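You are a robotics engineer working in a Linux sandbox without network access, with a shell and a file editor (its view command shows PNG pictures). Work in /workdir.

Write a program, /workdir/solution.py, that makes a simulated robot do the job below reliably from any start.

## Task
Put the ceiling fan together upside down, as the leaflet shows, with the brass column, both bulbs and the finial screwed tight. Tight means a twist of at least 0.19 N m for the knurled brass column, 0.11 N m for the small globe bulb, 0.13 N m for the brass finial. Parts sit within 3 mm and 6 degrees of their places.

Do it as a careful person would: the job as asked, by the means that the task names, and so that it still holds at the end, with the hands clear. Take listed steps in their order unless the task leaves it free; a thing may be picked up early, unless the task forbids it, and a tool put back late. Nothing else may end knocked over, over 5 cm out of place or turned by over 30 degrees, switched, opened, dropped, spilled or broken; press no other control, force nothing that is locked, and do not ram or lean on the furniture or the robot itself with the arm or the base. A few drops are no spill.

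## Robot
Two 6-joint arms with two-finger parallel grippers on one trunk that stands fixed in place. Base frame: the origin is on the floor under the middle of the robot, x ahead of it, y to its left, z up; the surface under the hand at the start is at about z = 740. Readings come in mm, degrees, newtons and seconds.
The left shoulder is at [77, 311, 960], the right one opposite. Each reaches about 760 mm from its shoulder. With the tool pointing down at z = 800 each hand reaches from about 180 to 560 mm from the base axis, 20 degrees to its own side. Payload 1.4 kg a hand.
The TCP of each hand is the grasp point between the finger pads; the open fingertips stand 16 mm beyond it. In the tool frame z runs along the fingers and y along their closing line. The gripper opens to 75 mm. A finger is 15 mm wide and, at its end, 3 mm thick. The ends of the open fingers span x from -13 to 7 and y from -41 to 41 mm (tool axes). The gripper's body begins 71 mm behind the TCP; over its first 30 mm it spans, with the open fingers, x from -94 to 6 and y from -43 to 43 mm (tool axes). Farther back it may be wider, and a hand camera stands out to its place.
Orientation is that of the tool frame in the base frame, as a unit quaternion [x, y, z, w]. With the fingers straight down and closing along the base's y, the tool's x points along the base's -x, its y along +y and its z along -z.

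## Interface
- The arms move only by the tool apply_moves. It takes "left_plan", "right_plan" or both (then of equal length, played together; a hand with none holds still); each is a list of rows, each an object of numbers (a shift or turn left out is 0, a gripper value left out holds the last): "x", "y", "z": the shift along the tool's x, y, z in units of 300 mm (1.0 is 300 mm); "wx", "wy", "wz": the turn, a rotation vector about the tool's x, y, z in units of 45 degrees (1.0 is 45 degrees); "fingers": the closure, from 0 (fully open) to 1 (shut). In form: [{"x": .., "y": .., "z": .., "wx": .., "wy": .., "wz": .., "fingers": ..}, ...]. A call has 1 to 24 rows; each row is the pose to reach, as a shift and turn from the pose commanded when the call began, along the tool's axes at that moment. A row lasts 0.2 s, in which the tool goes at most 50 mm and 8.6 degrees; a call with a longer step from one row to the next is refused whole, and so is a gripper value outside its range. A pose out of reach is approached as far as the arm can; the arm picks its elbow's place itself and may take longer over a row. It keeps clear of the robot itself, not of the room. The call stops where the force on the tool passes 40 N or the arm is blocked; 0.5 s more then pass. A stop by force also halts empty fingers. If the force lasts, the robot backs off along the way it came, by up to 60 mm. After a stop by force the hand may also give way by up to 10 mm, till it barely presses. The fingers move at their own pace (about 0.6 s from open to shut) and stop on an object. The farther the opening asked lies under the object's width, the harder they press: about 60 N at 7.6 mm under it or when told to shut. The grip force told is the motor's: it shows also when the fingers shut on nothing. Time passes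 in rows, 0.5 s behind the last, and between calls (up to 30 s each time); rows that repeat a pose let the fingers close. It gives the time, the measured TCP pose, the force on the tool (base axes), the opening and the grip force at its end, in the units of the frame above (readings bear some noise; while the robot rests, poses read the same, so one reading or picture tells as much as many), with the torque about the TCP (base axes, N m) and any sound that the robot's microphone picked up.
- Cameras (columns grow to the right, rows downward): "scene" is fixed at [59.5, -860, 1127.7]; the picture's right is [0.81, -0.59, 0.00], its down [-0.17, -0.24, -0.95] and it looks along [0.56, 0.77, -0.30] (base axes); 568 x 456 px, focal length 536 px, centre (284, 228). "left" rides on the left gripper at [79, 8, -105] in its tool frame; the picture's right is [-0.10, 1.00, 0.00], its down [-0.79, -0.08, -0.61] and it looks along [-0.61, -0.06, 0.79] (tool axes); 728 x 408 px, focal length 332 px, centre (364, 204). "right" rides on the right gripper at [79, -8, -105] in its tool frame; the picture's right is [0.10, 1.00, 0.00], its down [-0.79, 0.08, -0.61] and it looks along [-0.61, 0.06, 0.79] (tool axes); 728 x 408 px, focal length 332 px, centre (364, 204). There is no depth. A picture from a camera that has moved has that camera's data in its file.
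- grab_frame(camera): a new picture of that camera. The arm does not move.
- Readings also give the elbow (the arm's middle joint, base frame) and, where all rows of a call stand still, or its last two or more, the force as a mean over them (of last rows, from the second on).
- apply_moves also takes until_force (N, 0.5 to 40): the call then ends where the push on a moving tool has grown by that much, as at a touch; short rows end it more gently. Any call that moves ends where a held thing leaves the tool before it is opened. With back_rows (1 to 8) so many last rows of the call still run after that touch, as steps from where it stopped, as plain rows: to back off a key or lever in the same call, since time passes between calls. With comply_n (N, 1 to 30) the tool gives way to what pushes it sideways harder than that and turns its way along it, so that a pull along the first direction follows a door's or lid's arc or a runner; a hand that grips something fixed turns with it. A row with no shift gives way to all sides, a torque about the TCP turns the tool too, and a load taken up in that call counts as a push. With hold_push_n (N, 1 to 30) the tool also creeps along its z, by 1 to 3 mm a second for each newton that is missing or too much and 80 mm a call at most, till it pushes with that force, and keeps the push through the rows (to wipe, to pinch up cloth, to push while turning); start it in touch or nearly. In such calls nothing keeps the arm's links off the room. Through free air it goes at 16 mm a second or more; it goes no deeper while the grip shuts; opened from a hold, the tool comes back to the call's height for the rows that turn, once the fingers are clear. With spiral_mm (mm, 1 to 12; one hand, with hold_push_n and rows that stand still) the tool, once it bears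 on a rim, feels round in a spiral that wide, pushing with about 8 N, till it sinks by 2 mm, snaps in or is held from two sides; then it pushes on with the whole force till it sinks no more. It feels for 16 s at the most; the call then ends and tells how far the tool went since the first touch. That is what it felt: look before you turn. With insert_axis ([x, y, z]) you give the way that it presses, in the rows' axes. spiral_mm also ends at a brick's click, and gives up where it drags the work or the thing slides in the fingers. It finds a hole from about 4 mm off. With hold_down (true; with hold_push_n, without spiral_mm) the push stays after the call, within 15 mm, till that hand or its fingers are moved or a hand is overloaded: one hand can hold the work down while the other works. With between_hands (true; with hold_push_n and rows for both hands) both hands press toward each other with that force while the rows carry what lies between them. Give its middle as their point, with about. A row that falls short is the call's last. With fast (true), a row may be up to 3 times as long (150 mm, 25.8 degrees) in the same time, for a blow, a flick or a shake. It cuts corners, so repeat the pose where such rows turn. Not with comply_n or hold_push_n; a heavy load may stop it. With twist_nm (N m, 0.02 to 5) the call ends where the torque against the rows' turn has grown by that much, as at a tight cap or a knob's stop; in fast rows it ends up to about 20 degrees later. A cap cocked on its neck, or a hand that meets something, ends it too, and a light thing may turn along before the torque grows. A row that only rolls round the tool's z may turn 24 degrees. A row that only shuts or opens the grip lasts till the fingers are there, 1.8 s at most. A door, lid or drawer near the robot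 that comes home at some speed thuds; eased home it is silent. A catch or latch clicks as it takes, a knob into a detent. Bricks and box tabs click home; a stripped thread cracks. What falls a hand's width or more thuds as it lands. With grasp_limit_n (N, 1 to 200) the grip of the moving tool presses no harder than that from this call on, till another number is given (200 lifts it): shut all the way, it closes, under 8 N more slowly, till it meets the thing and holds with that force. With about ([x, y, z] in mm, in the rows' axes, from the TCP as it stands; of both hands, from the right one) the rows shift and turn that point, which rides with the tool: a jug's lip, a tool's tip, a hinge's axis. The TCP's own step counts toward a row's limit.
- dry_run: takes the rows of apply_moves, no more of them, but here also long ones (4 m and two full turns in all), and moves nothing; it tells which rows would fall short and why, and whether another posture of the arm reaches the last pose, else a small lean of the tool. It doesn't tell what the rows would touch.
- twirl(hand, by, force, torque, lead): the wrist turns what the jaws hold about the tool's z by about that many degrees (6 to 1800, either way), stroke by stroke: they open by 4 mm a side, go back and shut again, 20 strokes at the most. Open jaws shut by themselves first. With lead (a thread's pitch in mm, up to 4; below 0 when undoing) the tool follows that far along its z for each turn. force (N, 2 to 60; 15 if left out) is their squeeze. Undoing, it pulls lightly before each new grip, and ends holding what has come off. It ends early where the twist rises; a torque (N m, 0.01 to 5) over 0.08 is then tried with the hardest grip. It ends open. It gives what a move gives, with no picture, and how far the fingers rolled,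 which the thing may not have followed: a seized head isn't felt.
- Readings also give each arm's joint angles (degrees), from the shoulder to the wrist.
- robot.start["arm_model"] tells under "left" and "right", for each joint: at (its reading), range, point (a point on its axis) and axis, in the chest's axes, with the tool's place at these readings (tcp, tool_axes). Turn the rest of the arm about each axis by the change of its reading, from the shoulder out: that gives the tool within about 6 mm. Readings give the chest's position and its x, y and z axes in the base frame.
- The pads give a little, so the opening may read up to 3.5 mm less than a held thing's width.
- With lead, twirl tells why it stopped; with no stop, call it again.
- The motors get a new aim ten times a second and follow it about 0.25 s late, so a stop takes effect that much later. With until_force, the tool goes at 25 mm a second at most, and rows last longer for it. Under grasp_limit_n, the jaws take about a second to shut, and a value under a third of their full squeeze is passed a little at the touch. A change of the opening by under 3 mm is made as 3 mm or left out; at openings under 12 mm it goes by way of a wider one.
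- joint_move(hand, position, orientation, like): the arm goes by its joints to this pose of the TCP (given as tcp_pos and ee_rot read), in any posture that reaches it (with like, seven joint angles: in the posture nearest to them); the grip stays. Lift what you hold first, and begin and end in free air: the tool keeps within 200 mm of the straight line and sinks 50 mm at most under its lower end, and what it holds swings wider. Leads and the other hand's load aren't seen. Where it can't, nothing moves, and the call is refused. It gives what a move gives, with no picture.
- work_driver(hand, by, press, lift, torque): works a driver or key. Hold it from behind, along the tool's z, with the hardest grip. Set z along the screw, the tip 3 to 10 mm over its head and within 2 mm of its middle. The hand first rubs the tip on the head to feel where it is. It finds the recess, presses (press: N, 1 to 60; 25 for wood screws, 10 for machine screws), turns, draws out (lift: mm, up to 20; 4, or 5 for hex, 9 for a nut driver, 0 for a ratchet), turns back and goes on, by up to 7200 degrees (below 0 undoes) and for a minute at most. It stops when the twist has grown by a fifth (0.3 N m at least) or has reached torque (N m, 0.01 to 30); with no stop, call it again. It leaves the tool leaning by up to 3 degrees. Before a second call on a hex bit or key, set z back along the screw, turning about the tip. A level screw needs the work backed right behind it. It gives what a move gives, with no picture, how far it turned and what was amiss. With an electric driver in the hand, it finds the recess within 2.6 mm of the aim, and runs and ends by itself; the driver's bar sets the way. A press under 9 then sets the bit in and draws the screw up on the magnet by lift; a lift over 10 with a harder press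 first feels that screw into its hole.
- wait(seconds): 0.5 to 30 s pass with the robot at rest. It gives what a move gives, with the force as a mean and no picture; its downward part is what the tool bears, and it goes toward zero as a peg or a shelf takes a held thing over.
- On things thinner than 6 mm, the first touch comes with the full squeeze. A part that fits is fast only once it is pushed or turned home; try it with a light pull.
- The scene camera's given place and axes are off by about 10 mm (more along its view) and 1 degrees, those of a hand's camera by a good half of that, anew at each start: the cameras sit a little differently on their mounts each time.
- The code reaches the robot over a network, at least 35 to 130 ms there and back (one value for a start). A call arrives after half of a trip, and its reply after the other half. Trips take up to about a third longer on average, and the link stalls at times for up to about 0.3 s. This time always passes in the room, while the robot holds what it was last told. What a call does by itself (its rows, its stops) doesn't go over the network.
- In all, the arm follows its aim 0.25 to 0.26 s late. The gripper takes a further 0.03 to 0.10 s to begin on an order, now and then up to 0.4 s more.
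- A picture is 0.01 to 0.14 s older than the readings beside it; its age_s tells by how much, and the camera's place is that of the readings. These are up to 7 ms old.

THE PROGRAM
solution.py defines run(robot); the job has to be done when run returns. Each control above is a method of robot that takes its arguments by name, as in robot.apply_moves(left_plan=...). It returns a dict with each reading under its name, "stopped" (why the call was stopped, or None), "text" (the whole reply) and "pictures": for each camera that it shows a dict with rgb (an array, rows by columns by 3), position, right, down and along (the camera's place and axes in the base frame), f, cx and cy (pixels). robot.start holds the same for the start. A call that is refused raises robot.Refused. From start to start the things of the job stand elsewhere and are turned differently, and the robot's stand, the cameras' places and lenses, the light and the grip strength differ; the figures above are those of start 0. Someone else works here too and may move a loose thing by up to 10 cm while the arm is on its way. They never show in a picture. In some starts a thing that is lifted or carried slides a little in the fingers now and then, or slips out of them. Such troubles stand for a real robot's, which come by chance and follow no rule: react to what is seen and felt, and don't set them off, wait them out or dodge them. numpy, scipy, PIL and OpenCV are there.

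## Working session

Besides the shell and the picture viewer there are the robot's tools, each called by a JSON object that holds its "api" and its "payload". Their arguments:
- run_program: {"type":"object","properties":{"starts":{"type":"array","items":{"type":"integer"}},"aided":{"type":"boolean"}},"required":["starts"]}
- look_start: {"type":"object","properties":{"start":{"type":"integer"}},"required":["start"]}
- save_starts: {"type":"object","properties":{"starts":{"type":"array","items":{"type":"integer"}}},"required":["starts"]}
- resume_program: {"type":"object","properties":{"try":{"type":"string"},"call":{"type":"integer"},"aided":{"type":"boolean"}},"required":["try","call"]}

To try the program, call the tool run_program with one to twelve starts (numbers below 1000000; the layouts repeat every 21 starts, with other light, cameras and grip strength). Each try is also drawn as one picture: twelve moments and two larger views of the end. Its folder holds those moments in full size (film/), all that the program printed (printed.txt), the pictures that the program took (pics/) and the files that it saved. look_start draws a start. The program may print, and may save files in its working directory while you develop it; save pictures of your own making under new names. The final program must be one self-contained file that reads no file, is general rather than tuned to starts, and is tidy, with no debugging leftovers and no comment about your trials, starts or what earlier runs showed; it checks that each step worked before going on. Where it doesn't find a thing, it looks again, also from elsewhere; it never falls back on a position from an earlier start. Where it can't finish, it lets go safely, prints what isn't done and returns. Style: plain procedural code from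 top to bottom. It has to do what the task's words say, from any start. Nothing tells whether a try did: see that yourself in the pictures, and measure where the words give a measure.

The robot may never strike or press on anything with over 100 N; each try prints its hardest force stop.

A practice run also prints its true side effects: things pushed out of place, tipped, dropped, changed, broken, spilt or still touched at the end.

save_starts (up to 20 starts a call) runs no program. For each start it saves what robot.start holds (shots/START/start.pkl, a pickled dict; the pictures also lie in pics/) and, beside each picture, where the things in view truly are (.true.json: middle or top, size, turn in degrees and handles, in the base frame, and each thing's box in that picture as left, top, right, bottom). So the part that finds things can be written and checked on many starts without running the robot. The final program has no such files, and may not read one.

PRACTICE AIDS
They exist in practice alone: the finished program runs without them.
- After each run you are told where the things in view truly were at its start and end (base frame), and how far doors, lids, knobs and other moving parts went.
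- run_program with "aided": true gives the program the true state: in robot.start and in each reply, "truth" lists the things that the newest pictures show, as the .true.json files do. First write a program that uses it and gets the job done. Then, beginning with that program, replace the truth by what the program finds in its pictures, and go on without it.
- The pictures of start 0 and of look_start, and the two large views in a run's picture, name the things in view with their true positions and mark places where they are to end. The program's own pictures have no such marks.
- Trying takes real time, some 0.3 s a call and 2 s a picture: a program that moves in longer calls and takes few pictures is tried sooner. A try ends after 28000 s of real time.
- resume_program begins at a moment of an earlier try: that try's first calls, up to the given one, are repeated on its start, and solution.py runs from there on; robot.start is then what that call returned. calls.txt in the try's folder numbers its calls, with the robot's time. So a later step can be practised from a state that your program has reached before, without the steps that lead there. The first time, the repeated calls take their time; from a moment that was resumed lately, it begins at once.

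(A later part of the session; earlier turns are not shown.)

{"api": "run_program", "payload": {"starts": [1,7], "aided": true}}

```text
start 1: the program ran to its end; ended at 370 s after 234 calls; force stops 0; side effects: fan motor is still touched; picture: runs/011_start1/film.png
truly, at the start (base frame, mm): ceiling fan motor middle [563.0, -44.0, 835.0], turned -90.0 degrees; fan paddle middle [507.0, 406.0, 764.0], turned 0.0 degrees; fan paddle middle [506.0, 281.0, 764.0], turned 0.0 degrees; fan paddle middle [504.0, -369.0, 764.0], turned 0.0 degrees; fan paddle middle [503.0, -494.0, 764.0], turned 0.0 degrees; hub cover middle [564.0, 141.0, 766.0], turned -90.0 degrees; lamp pan middle [740.0, 345.0, 762.0], turned -90.0 degrees; amber lamp shade middle [737.0, -435.0, 801.0], turned -90.0 degrees; thick black washer middle [419.0, -101.0, 753.0], turned -64.0 degrees; knurled brass column middle [393.0, 2.0, 799.0], turned -90.0 degrees; small globe bulb middle [433.0, -263.0, 761.0], turned 77.0 degrees; small globe bulb middle [659.0, -174.0, 761.0], turned 89.0 degrees; brass finial middle [431.0, -178.0, 761.0], turned 91.0 degrees; tan felt board middle [583.0, -44.0, 756.0], turned -90.0 degrees
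truly, at the end (base frame, mm): ceiling fan motor middle [555.0, -93.0, 835.0], turned -48.0 degrees; fan paddle middle [507.0, 406.0, 764.0], turned 0.0 degrees; fan paddle middle [506.0, 281.0, 764.0], turned 0.0 degrees; fan paddle middle [504.0, -369.0, 764.0], turned 0.0 degrees; fan paddle middle [503.0, -494.0, 764.0], turned 0.0 degrees; hub cover middle [807.0, -117.0, 766.0], turned -157.0 degrees; lamp pan middle [735.0, -12.0, 762.0], turned -58.0 degrees; amber lamp shade middle [737.0, -435.0, 801.0], turned -90.0 degrees; thick black washer middle [419.0, -102.0, 753.0], turned -64.0 degrees; knurled brass column middle [940.0, 586.0, 752.0], turned -121.0 degrees; small globe bulb middle [433.0, -263.0, 761.0], turned 77.0 degrees; small globe bulb middle [659.0, -174.0, 761.0], turned 90.0 degrees; brass finial middle [431.0, -178.0, 761.0], turned 91.0 degrees; tan felt board middle [583.0, -44.0, 756.0], turned -90.0 degrees; ceiling fan leaflet middle [968.0, -181.0, 873.0], turned -90.0 degrees

start 7: the program ran to its end; ended at 122 s after 91 calls; force stops 0; side effects: none; picture: runs/011_start7/film.png
truly, at the start (base frame, mm): ceiling fan motor middle [565.0, -50.0, 835.0], turned -90.0 degrees; fan paddle middle [507.0, 400.0, 764.0], turned 0.0 degrees; fan paddle middle [507.0, 275.0, 764.0], turned 0.0 degrees; fan paddle middle [507.0, -375.0, 764.0], turned 0.0 degrees; fan paddle middle [506.0, -500.0, 764.0], turned 0.0 degrees; hub cover middle [565.0, 135.0, 766.0], turned -90.0 degrees; lamp pan middle [740.0, 340.0, 762.0], turned -90.0 degrees; amber lamp shade middle [740.0, -440.0, 801.0], turned -90.0 degrees; thick black washer middle [347.0, 53.0, 753.0], turned -104.0 degrees; knurled brass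 column middle [395.0, -5.0, 799.0], turned -90.0 degrees; small globe bulb middle [449.0, -233.0, 761.0], turned -77.0 degrees; small globe bulb middle [667.0, -271.0, 761.0], turned 34.0 degrees; brass finial middle [493.0, -292.0, 761.0], turned -126.0 degrees; tan felt board middle [585.0, -50.0, 756.0], turned -90.0 degrees
truly, at the end (base frame, mm): ceiling fan motor middle [506.0, -63.0, 835.0], turned -91.0 degrees; fan paddle middle [507.0, 400.0, 764.0], turned 0.0 degrees; fan paddle middle [507.0, 275.0, 764.0], turned 0.0 degrees; fan paddle middle [385.0, 62.0, 828.0], turned 134.0 degrees; fan paddle middle [506.0, -500.0, 764.0], turned 0.0 degrees; hub cover middle [565.0, 135.0, 766.0], turned -90.0 degrees; lamp pan middle [740.0, 340.0, 762.0], turned -90.0 degrees; amber lamp shade middle [740.0, -440.0, 801.0], turned -90.0 degrees; thick black washer middle [347.0, 53.0, 753.0], turned -104.0 degrees; knurled brass column middle [395.0, -5.0, 799.0], turned -90.0 degrees; small globe bulb middle [449.0, -233.0, 761.0], turned -77.0 degrees; small globe bulb middle [667.0, -271.0, 761.0], turned 34.0 degrees; brass finial middle [493.0, -292.0, 761.0], turned -126.0 degrees; tan felt board middle [585.0, -50.0, 756.0], turned -90.0 degrees
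```

```bash
cd /workdir && cut -c1-210 runs/011_start1/trace.txt | head -60
```

```text
   5.0   look#1 left motor 359/0.59[-4.8 10.5  0.5]; board 256/0.54[ 0.3 -0.2 -0.4]; paddle 1 194/0.73[ 2.9 -3.3  3.7]; paddle 2 187/0.63[ 0.7 -1.9  2.5]; paddle 3 7/0.46[ 0.1 -0.3  0.1]; paddle 4 0/0.00[0. 0. 
   8.9   look#2 left motor 276/0.58[ 2.1 -0.3  0.1]; board 260/0.51[ 0.   0.  -0.7]; paddle 1 0/0.00[0. 0. 0.]; paddle 2 23/0.83[-0.9  0.2  0.1]; paddle 3 123/0.52[ 0.5 -2.6  1.1]; paddle 4 115/0.56[ 0.8 -2.5  
  11.6   look#3 right motor 332/0.64[10.9 -7.8 -4.6]; board 181/0.66[-0.3 -0.1  0.3]; paddle 1 0/0.00[0. 0. 0.]; paddle 2 50/0.58[ 0.   0.3 -0.7]; paddle 3 186/0.69[-0.2  1.3  1. ]; paddle 4 204/0.78[-0.8  0.3 
  15.4   look#4 right motor 315/0.63[-1.5  0.3  0. ]; board 212/0.54[-0.3 -0.  -0.1]; paddle 1 123/0.61[ 0.   0.6 -0.9]; paddle 2 164/0.54[ 0.  -0.1  0.3]; paddle 3 0/0.00[0. 0. 0.]; paddle 4 0/0.00[0. 0. 0.]; 
  20.0   look#5 left cover 164/0.75[-1.   2.9 -0. ]; board 39/0.55[-0.  -0.2 -0. ]; motor 303/0.63[ 0.1  0.3 -0.3]
  22.4   look#6 left cover 183/0.74[ 0.   0.1 -0.1]
  24.5 at cover [-1.6  0.8 -0.9 -0.   0.1  0.1]
  24.5   look#7 left cover 148/0.77[-0.7 -0.  -0.2]
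  27.0 gripped F [-0.1  0.3 -0. ] M [ 0.   -0.02  0.01] o 53.3 g 33
  29.3 lifted F [ 2.   0.2 -2.5] M [0.02 0.02 0.02] o 53.3 g 33
  29.3   look#8 left cover 130/0.68[-0.2  0.1 -0.2]
  29.3 in hand [-0.2 -0.1  0.1  0.   0.1 -0. ]
  36.2   look#9 left cover 130/0.59[0. 0. 0.]; motor 26/0.35[0. 0. 0.]
  36.2   look#10 right cover 51/0.52[ 1.6  0.2 -2.7]; motor 79/0.66[-0.2  1.6  1.4]
  39.0   look#11 left cover 129/0.63[0. 0. 0.]; motor 41/0.71[ 1.9 -0.2 -0.2]
  39.0   look#12 right cover 60/0.55[ 0.4  0.3 -0.3]; motor 79/0.66[0.1 0.1 0.3]
  39.0 coarse [ 1.4 -3.2 14.7 -0.9 -1.1 -0. ]
  41.2   look#13 left cover 130/0.60[0. 0. 0.]; motor 43/0.67[-0.2 -0.  -0.1]
  41.2   look#14 right cover 60/0.56[-0.   0.  -0.2]; motor 80/0.66[0.1 0.  0.2]
  41.2 coarse [ 2.5 -1.6 14.8 -0.8 -1.1 -0. ]
  43.2   look#15 left cover 130/0.60[ 0. -0.  0.]; motor 43/0.63[-0.2 -0.1 -0.1]
  43.2   look#16 right cover 60/0.53[-0.1  0.1 -0.2]; motor 81/0.64[ 0.  -0.   0.1]
  43.2 coarse [ 2.8 -1.9 15.2 -0.8 -1.1 -0. ]
  43.2 fine [ 2.8 -1.9 15.2 -0.8 -1.1 -0. ] [-2.37  1.59]
  45.1 fine [ 3.1 -2.  16.1 -0.9 -1.2 -0. ] [-2.72  1.73]
  46.5 fine [ 2.7 -1.8 15.8 -0.8 -1.1 -0. ] [-2.24  1.47]
  48.0 fine [ 2.9 -1.5 16.  -0.9 -1.1 -0. ] [-2.44  1.17]
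  49.5 fine [ 0.9 -1.2 14.8 -0.7 -0.7 -0. ] [-0.48  0.84]
  50.9 fine [ 1.3 -1.  15.  -0.7 -0.7 -0. ] [-0.79  0.66]
  52.4 fine [ 1.3 -1.  15.2 -0.8 -0.7 -0. ] [-0.78  0.69]
  53.8 fine [ 1.4 -0.9 15.3 -0.8 -0.7 -0. ] [-0.89  0.6 ]
  55.3 fine [ 1.4 -1.2 15.4 -0.8 -0.7 -0. ] [-0.9   0.91]
  56.8 fine [ 1.4 -1.3 15.5 -0.7 -0.8 -0. ] [-0.93  0.98]
  59.8 entered? [ 1.8  0.2 -1.1  0.3  0.4 -0. ] F [-1.7 -0.6 -1.4] M [ 0.02 -0.01  0.02] o 53.3 g 33
  59.8   look#17 left cover 130/0.65[0. 0. 0.]; motor 77/0.71[-0.   0.5  0.4]
  59.8   look#18 right cover 88/0.65[ 0.   0.1 -0.2]; motor 72/0.70[-0.  -0.   0.1]
  59.8    seen [ 1.5  0.3 -1.5  0.4  0.4 -0. ]
  62.5 down 56.400000000000006 [ 8.7 -5.3 72.  -1.8 -2.7 -0. ] F [ 0.4 -0.1 -1.3] M [0.01 0.04 0.03] o 53.3 g 33
  65.5 down 36.400000000000006 [ 15.6 -10.4  70.5  -3.5  -4.9  -0.1] F [-1.2  0.4  2.5] M [0.02 0.11 0.04] o 52.9 g 32
  69.4 down 16.400000000000006 [ 21.1 -14.5  69.1  -5.   -6.9  -0.2] F [-1.9  1.1  4.5] M [0.09 0.13 0.03] o 52.9 g 32
  73.9 down -2.0 [ 25.5 -17.4  66.5  -6.   -8.6  -0.3] F [-2.3  1.7  5.7] M [ 0.11  0.13 -0.03] o 52.9 g 31
  73.9   look#19 left cover 131/0.08[0. 0. 0.]; motor 28/0.71[-1.2  0.2 -0.3]
  73.9   look#20 right cover 101/0.17[0. 0. 0.]; motor 56/0.71[-0.1  0.  -0. ]
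  73.9 seen [ 26.2 -16.6  66.5  -5.9  -8.7  -0.3]
  75.6   look#21 left cover 148/0.04[0. 0. 0.]; motor 61/0.63[ 0.1 -0.6 -0.8]
  75.6   look#22 right cover 104/0.12[0. 0. 0.]; motor 49/0.56[-0.  -0.   0.1]
  75.6 released [ 24.8 -15.   50.6  -4.9  -7.4  -0.2]
  78.4 truth [('ceiling fan motor', [563.0, -44.0, 835.0], -90.0, 0), ('hub cover', [793.0, -112.0, 766.0], -151.0, 179)]
  84.2   look#24 left pan 278/0.77[ 1.5 -2.5 -1.6]; board 40/0.44[ 0.1 -0.7 -0.3]; motor 0/0.00[0. 0. 0.]
  86.5   look#25 left pan 287/0.72[ 0.5 -1.1 -0.2]
  88.9 at pan [ 0.6  0.6  1.6 -0.  -0.2  0.1]
  88.9   look#26 left pan 207/0.67[-0.2 -0.5 -0.2]
  90.8 gripped F [-2.8 -0.   0.1] M [-0.02 -0.19 -0.01] o 31.7 g 56
  93.0 lifted F [ 2.  -0.8 -1.9] M [0.   0.01 0.03] o 31.7 g 55
  93.0   look#27 left pan 211/0.76[-0.1  0.2  0.1]
  93.0 in hand [ 0.1 -0.1  0.2  0.1 -0.1 -0.3]
 100.5   look#28 left pan 211/0.74[0. 0. 0.]; motor 23/0.37[0. 0. 0.]; cover 78/0.09[0. 0. 0.]
 100.5   look#29 right pan 79/0.65[ 0.1 -0.  -0. ]; motor 50/0.67[-0.1 -0.  -0. ]; cover 124/0.12[0. 0. 0.]
 103.5   look#30 left pan 211/0.76[ 0. -0.  0.]; motor 57/0.50[-0.3  0.8  0.5]; cover 44/0.07[0. 0. 0.]
 103.5   look#31 right pan 137/0.49[-0.2 -0.3 -0. ]; motor 47/0.67[-0. -0.  0.]; cover 104/0.17[0. 0. 0.]
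```

```bash
cd /workdir && cut -c1-190 runs/011_start7/trace.txt | tail -n +5
```

```text
  19.3   look#5 right motor 346/0.65[ 2.4  2.4 -0.4]; board 71/0.39[0. 0. 0.]; motor 346/0.65[ 0.   0.  -0.1]
  21.3   look#6 right motor 467/0.58[0.1 0.4 0.3]
  23.3 at motor [ 1.   0.7  3.6  0.2 -0.6  0.2]
  24.9 at motor [-0.1 -0.6  1.   0.1 -0.1  0. ]
  24.9   look#7 right motor 464/0.56[ 0.1 -0.1 -0. ]
  26.2 gripped F [ 0.4 -0.1  0.4] M [0.03 0.   0.02] o 11.8 g 58
  29.2 shoved [ 5.2 -0.1 -0.2  0.1 -0.7  0.1] F [10.3  2.1 -2.2] M [-0.11  0.22  0.02] o 11.8 g 58
  30.8 shoved [ 4.2  0.5 -0.9  0.1 -0.6  0.2] F [10.3  1.  -1.8] M [-0.07 -0.05  0.09] o 11.8 g 58
  32.3 shoved [ 0.1 -1.1 -1.1 -0.2 -0.2 -0.2] F [12.1  1.4 -0.5] M [0.   0.12 0.01] o 11.8 g 58
  35.0   look#8 right motor 459/0.57[ 0.3 -0.2 -0.5]
  37.4   look#9 right board 75/0.35[0. 0. 0.]; motor 320/0.65[-0.4  0.3  0.4]
  37.4 motor [505.42 -60.63 749.01   0.02   0.02  -0.73]
  37.4 truth [('ceiling fan motor', [506.0, -63.0, 835.0], -91.0, 0)]
  43.2   look#11 right paddle 3 117/0.64[ 0.2 -1.7  0.4]; board 173/0.67[-0.2 -0.7  0.9]; motor 75/0.71[-1.  -0.1  0.4]
  45.4   look#12 right paddle 3 102/0.59[-0.1 -0.3  0.2]
  47.4 at paddle 3 [-0.6  0.2 -1.7  0.   0.3  0.1]
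  47.4   look#13 right paddle 3 91/0.51[-0. -0. -0.]
  48.4 gripped F [0.5 0.1 0.2] M [ 0.01  0.03 -0.05] o 17.4 g 58
  50.8 lifted F [ 0.1  0.3 -1.3] M [-0.02  0.09  0.02] o 17.4 g 58
  50.8   look#14 right paddle 3 42/0.58[ 0.2  1.5 -1.4]
  50.8 in hand [ 0.7  0.6  1.1  0.8 -0.5 -0.3]
  64.2   look#15 right paddle 3 43/0.51[ 0.3  0.2 -1.1]; motor 155/0.56[0.4 1.3 2. ]
  64.2   look#16 left paddle 3 202/0.63[ 4.1  0.1 -2.1]; motor 369/0.53[-7.7 -3.   5.8]
  66.6   look#17 right paddle 3 44/0.49[ 0.2 -0.1  0.2]; motor 150/0.60[-0.2 -0.2 -0.1]
  66.6   look#18 left paddle 3 202/0.63[-0.2 -0.2 -0.6]; motor 369/0.49[ 0.   0.1 -0.3]
  66.6 coarse [-1.5 -0.9  6.5 -0.4 -0.   0.3]
  66.6 fine [-1.5 -0.9  6.5 -0.4 -0.   0.3] [2.77 2.13]
  68.2 fine [ 2.1  0.9  7.6 -0.1 -0.9  0.3] [-0.78  0.37]
  69.6 fine [ 1.5  0.9  7.3  0.  -0.7  0.3] [-0.19  0.43]
  71.0 fine [ 1.7  0.6  7.1  0.1 -0.7  0.2] [-0.51  0.65]
  72.3 fine [ 1.8  0.5  6.9  0.2 -0.6  0.2] [-0.63  0.67]
  73.7 fine [ 1.4  1.3  6.7  0.2 -0.5  0.2] [-0.16 -0.04]
  73.7   look#19 right paddle 3 44/0.52[ 0.1 -0.1  0.2]; motor 160/0.53[-0.2 -0.4 -0.5]
  73.7   look#20 left paddle 3 200/0.61[-0.2  0.  -0.3]; motor 369/0.49[-0.   0.1 -0.2]
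  73.7 fine [ 0.7  1.3  6.5  0.1 -0.6  0.3] [ 0.6  -0.06]
  75.2 fine [ 1.6  1.2  6.7  0.1 -0.8  0.3] [-0.35  0.03]
  75.2   look#21 right paddle 3 44/0.52[ 0.1 -0.1  0.2]; motor 160/0.58[ 0.1 -0.2 -0. ]
  75.2   look#22 left paddle 3 201/0.61[-0.2  0.1 -0.2]; motor 369/0.49[-0.   0.  -0.1]
  75.2 fine [ 1.4  1.3  6.8  0.  -0.8  0.3] [-0.13 -0.04]
  76.8 entered? [ 0.9 -2.1 -0.7 -1.1 -0.3  0.3] F [-2.8 -1.  -1.1] M [-0.04 -0.09  0.02] o 17.4 g 58
  76.8   look#23 right paddle 3 45/0.60[ 0.1 -0.   0.1]; motor 135/0.57[ 0.6 -0.2  0.2]
  76.8   look#24 left paddle 3 202/0.60[-0.2  0.2 -0.2]; motor 344/0.52[-0.  -0.  -0.1]
  76.8    seen [ 1.  -1.6 -0.4 -1.1 -0.4  0.3]
  79.0 down 10 0 [ 0.9 -0.8  9.  -0.2 -0.5 -0. ] F [-0.3  0.2 -1.2] M [-0.02 -0.05  0.  ] o 17.4 g 58 []
  80.7 down 0 0 [ 0.9 -0.9  1.9 -0.2 -0.6  0. ] F [-1.7 -0.6 -1.7] M [-0.06 -0.1  -0.03] o 17.4 g 57 []
  82.3 down 0 4 [ 0.1  0.2  1.4 -0.2 -0.2  0.1] F [1.2 1.2 4. ] M [-0.07 -0.08  0.02] o 17.4 g 58 []
  83.9 down 0 8 [-0.4  0.2  0.4 -0.2  0.   0.1] F [-2.4 -2.2  6.7] M [-0.09 -0.2  -0.03] o 17.4 g 58 []
  85.6 down 0 14 [-0.4 -0.5 -0.6 -0.3  0.1  0.1] F [-2.9 -1.5 11.2] M [-0.2  -0.16  0.  ] o 17.4 g 58 []
  87.4 down 0 0 [ 0.9 -0.5  2.  -0.3 -0.5 -0. ] F [1.3 2.2 0.7] M [-0.06 -0.08  0.02] o 17.4 g 58 []
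  87.4   look#25 right paddle 3 37/0.66[0.1 0.  0. ]; motor 131/0.62[-0.6  0.7  0.7]
  87.4   look#26 left paddle 3 183/0.72[-0.4 -0.2 -0.2]; motor 312/0.55[-0. -0. -0.]
  87.4 seen [ 1.3 -1.5  1.9 -0.5 -0.6  0.1]
  88.6   look#27 right paddle 3 95/0.66[-0.5 -0.6  1.1]; motor 131/0.61[-0.2  0.1 -0. ]
  88.6   look#28 left paddle 3 177/0.75[-0.6 -0.3 -0.4]; motor 305/0.57[-0. -0. -0.]
  88.6 released [ 0.5 -1.   2.2 -1.6 -1.6 -0.2]
  91.2   look#29 right paddle 3 120/0.70[-0.8  0.7 -0.4]; motor 156/0.60[-0.   0.1  0.3]
  91.2   look#30 left paddle 3 209/0.76[-0.1  0.  -0.1]; motor 319/0.57[-0. -0. -0.]
  91.2 left [ 0.5 -1.1  2.3 -1.6 -1.6 -0.2]
  91.2 truth [('ceiling fan motor', [506.0, -63.0, 835.0], -91.0, 0), ('fan paddle', [507.0, 400.0, 764.0], 0.0, 3), ('fan paddle', [507.0, 275.0, 764.0], 0.0, 3), ('fan paddle', [385.0, 62.
 101.7   look#32 right motor 332/0.59[-0.5 -0.2 -0.1]; board 101/0.41[ 0.2 -0.1  0.3]; motor 332/0.59[-0. -0.  0.]
 103.7   look#33 right motor 464/0.56[ 0.2 -0.1 -0.1]
 105.6 at motor [-0.9 -0.8 -1.5  0.1  0.2 -0.2]
 105.6   look#34 right motor 474/0.55[0.1 0.3 0.3]
 106.8 gripped F [-1.4  0.1 -0.2] M [ 0.1  -0.21 -0.14] o 11.8 g 58
 116.7 shoved [ 3.   0.6  0.3  0.2 -0.9 -0.6] F [-0.7 -1.1  0.8] M [ 0.19 -0.29  0.35] o 11.8 g 57
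 119.2   look#35 right motor 476/0.49[ 0.3 -0.5 -4.8]
 121.6   look#36 right board 108/0.51[1.2 0.2 0. ]; motor 348/0.59[-0.5  0.   0.2]
 121.6 motor [505.99 -62.09 749.08   0.01   0.01 -91.11]
 121.6 truth [('ceiling fan motor', [506.0, -63.0, 835.0], -91.0, 0)]
```

```bash
cd /workdir/dev && python show.py 011_start1 15,16,17,18,19,20 1 2
```

```text
(no output)
```

View /workdir/v/m.png

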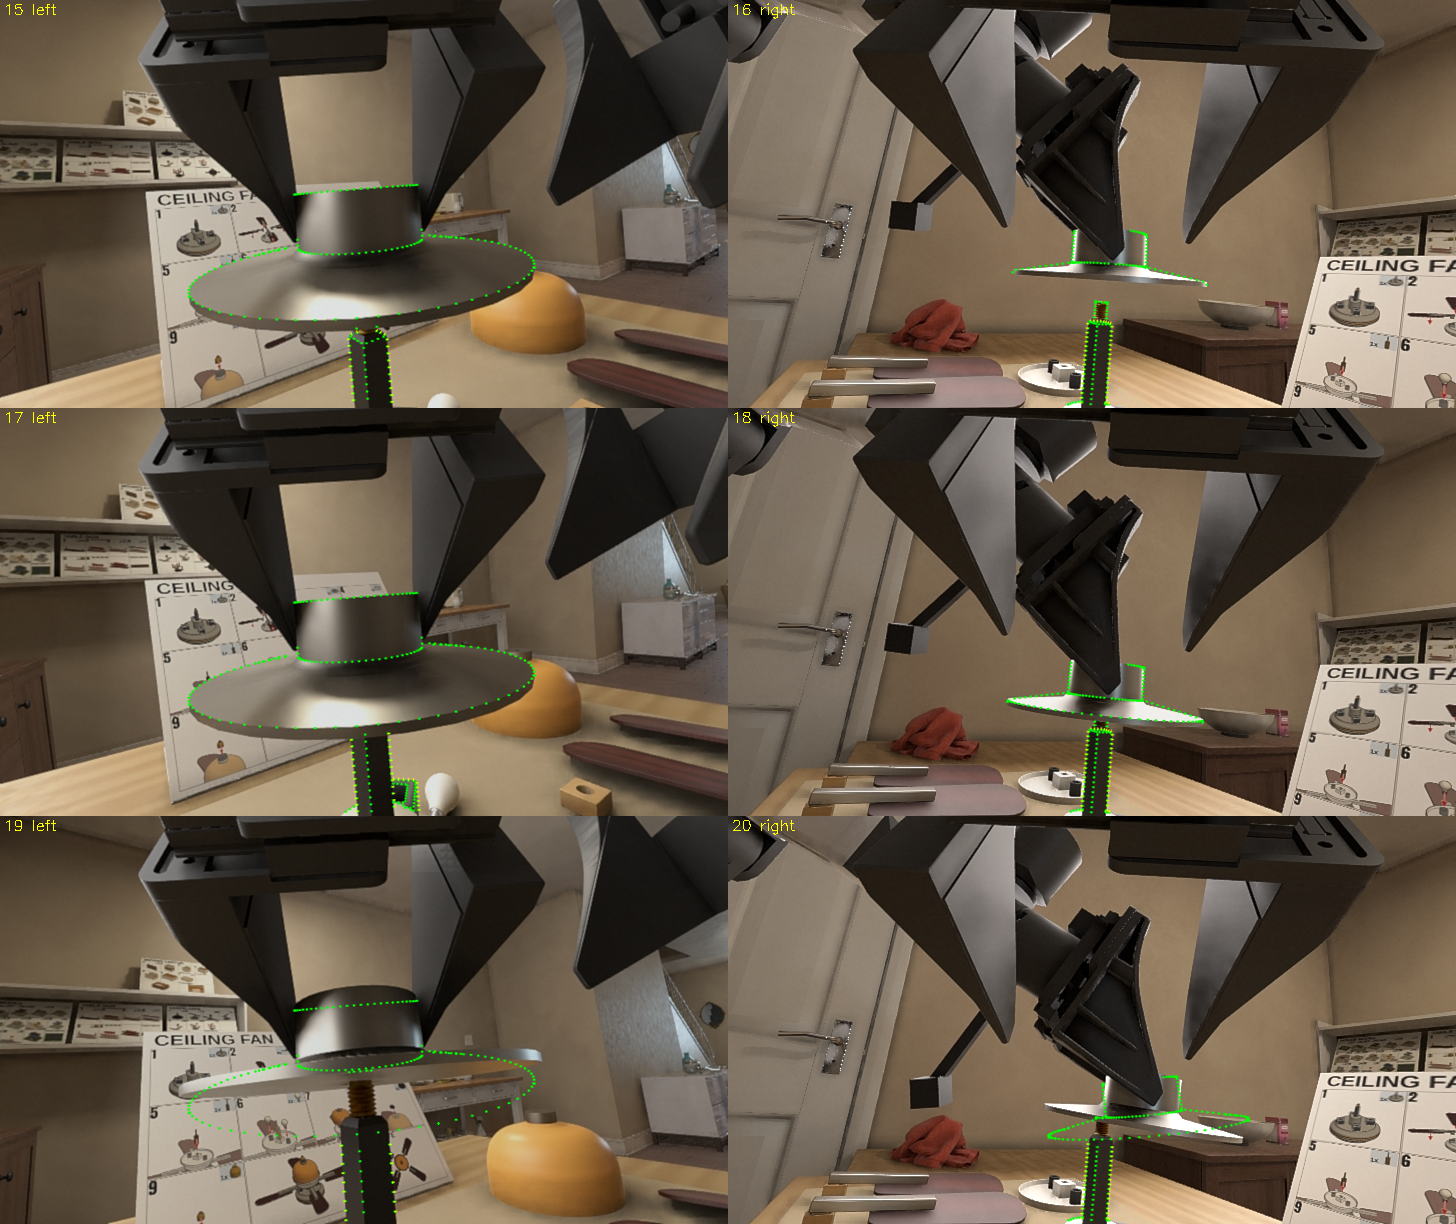

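```bash
cd /workdir; ls; ls runs; wc -l src/*.py dev/*.py
```

```text
dev
old
pics
runs
shots
solution.py
src
start0
v
002_start1
004_start0
005_start0
006_start1
006_start2
006_start3
006_start4
007_start7
007_start9
008_start0
009_start7
010_start0
010_start1
010_start2
010_start3
010_start4
011_start1
011_start7
    95 src/a_geom.py
   152 src/b_shapes.py
   122 src/c_parts.py
   149 src/d_edges.py
    45 src/e_kin.py
   188 src/f_track.py
   113 src/g_room.py
   115 src/h_move.py
    63 dev/arm0.py
    54 dev/ba.py
   112 dev/exp1.py
    30 dev/fing.py
    45 dev/fing2.py
    42 dev/fing3.py
    27 dev/hooks.py
    47 dev/kin.py
    78 dev/lib.py
    34 dev/models0.py
    20 dev/mont.py
    26 dev/show.py
    16 dev/t1.py
    26 dev/t2.py
    30 dev/t3.py
    40 dev/t4.py
    29 dev/t5.py
    15 dev/t6.py
    20 dev/t7.py
    25 dev/t8.py
    12 dev/t9.py
     8 dev/u1.py
    28 dev/u2.py
     8 dev/u3.py
    18 dev/u4.py
     6 dev/u5.py
     8 dev/u6.py
    25 dev/util.py
  1871 total
```

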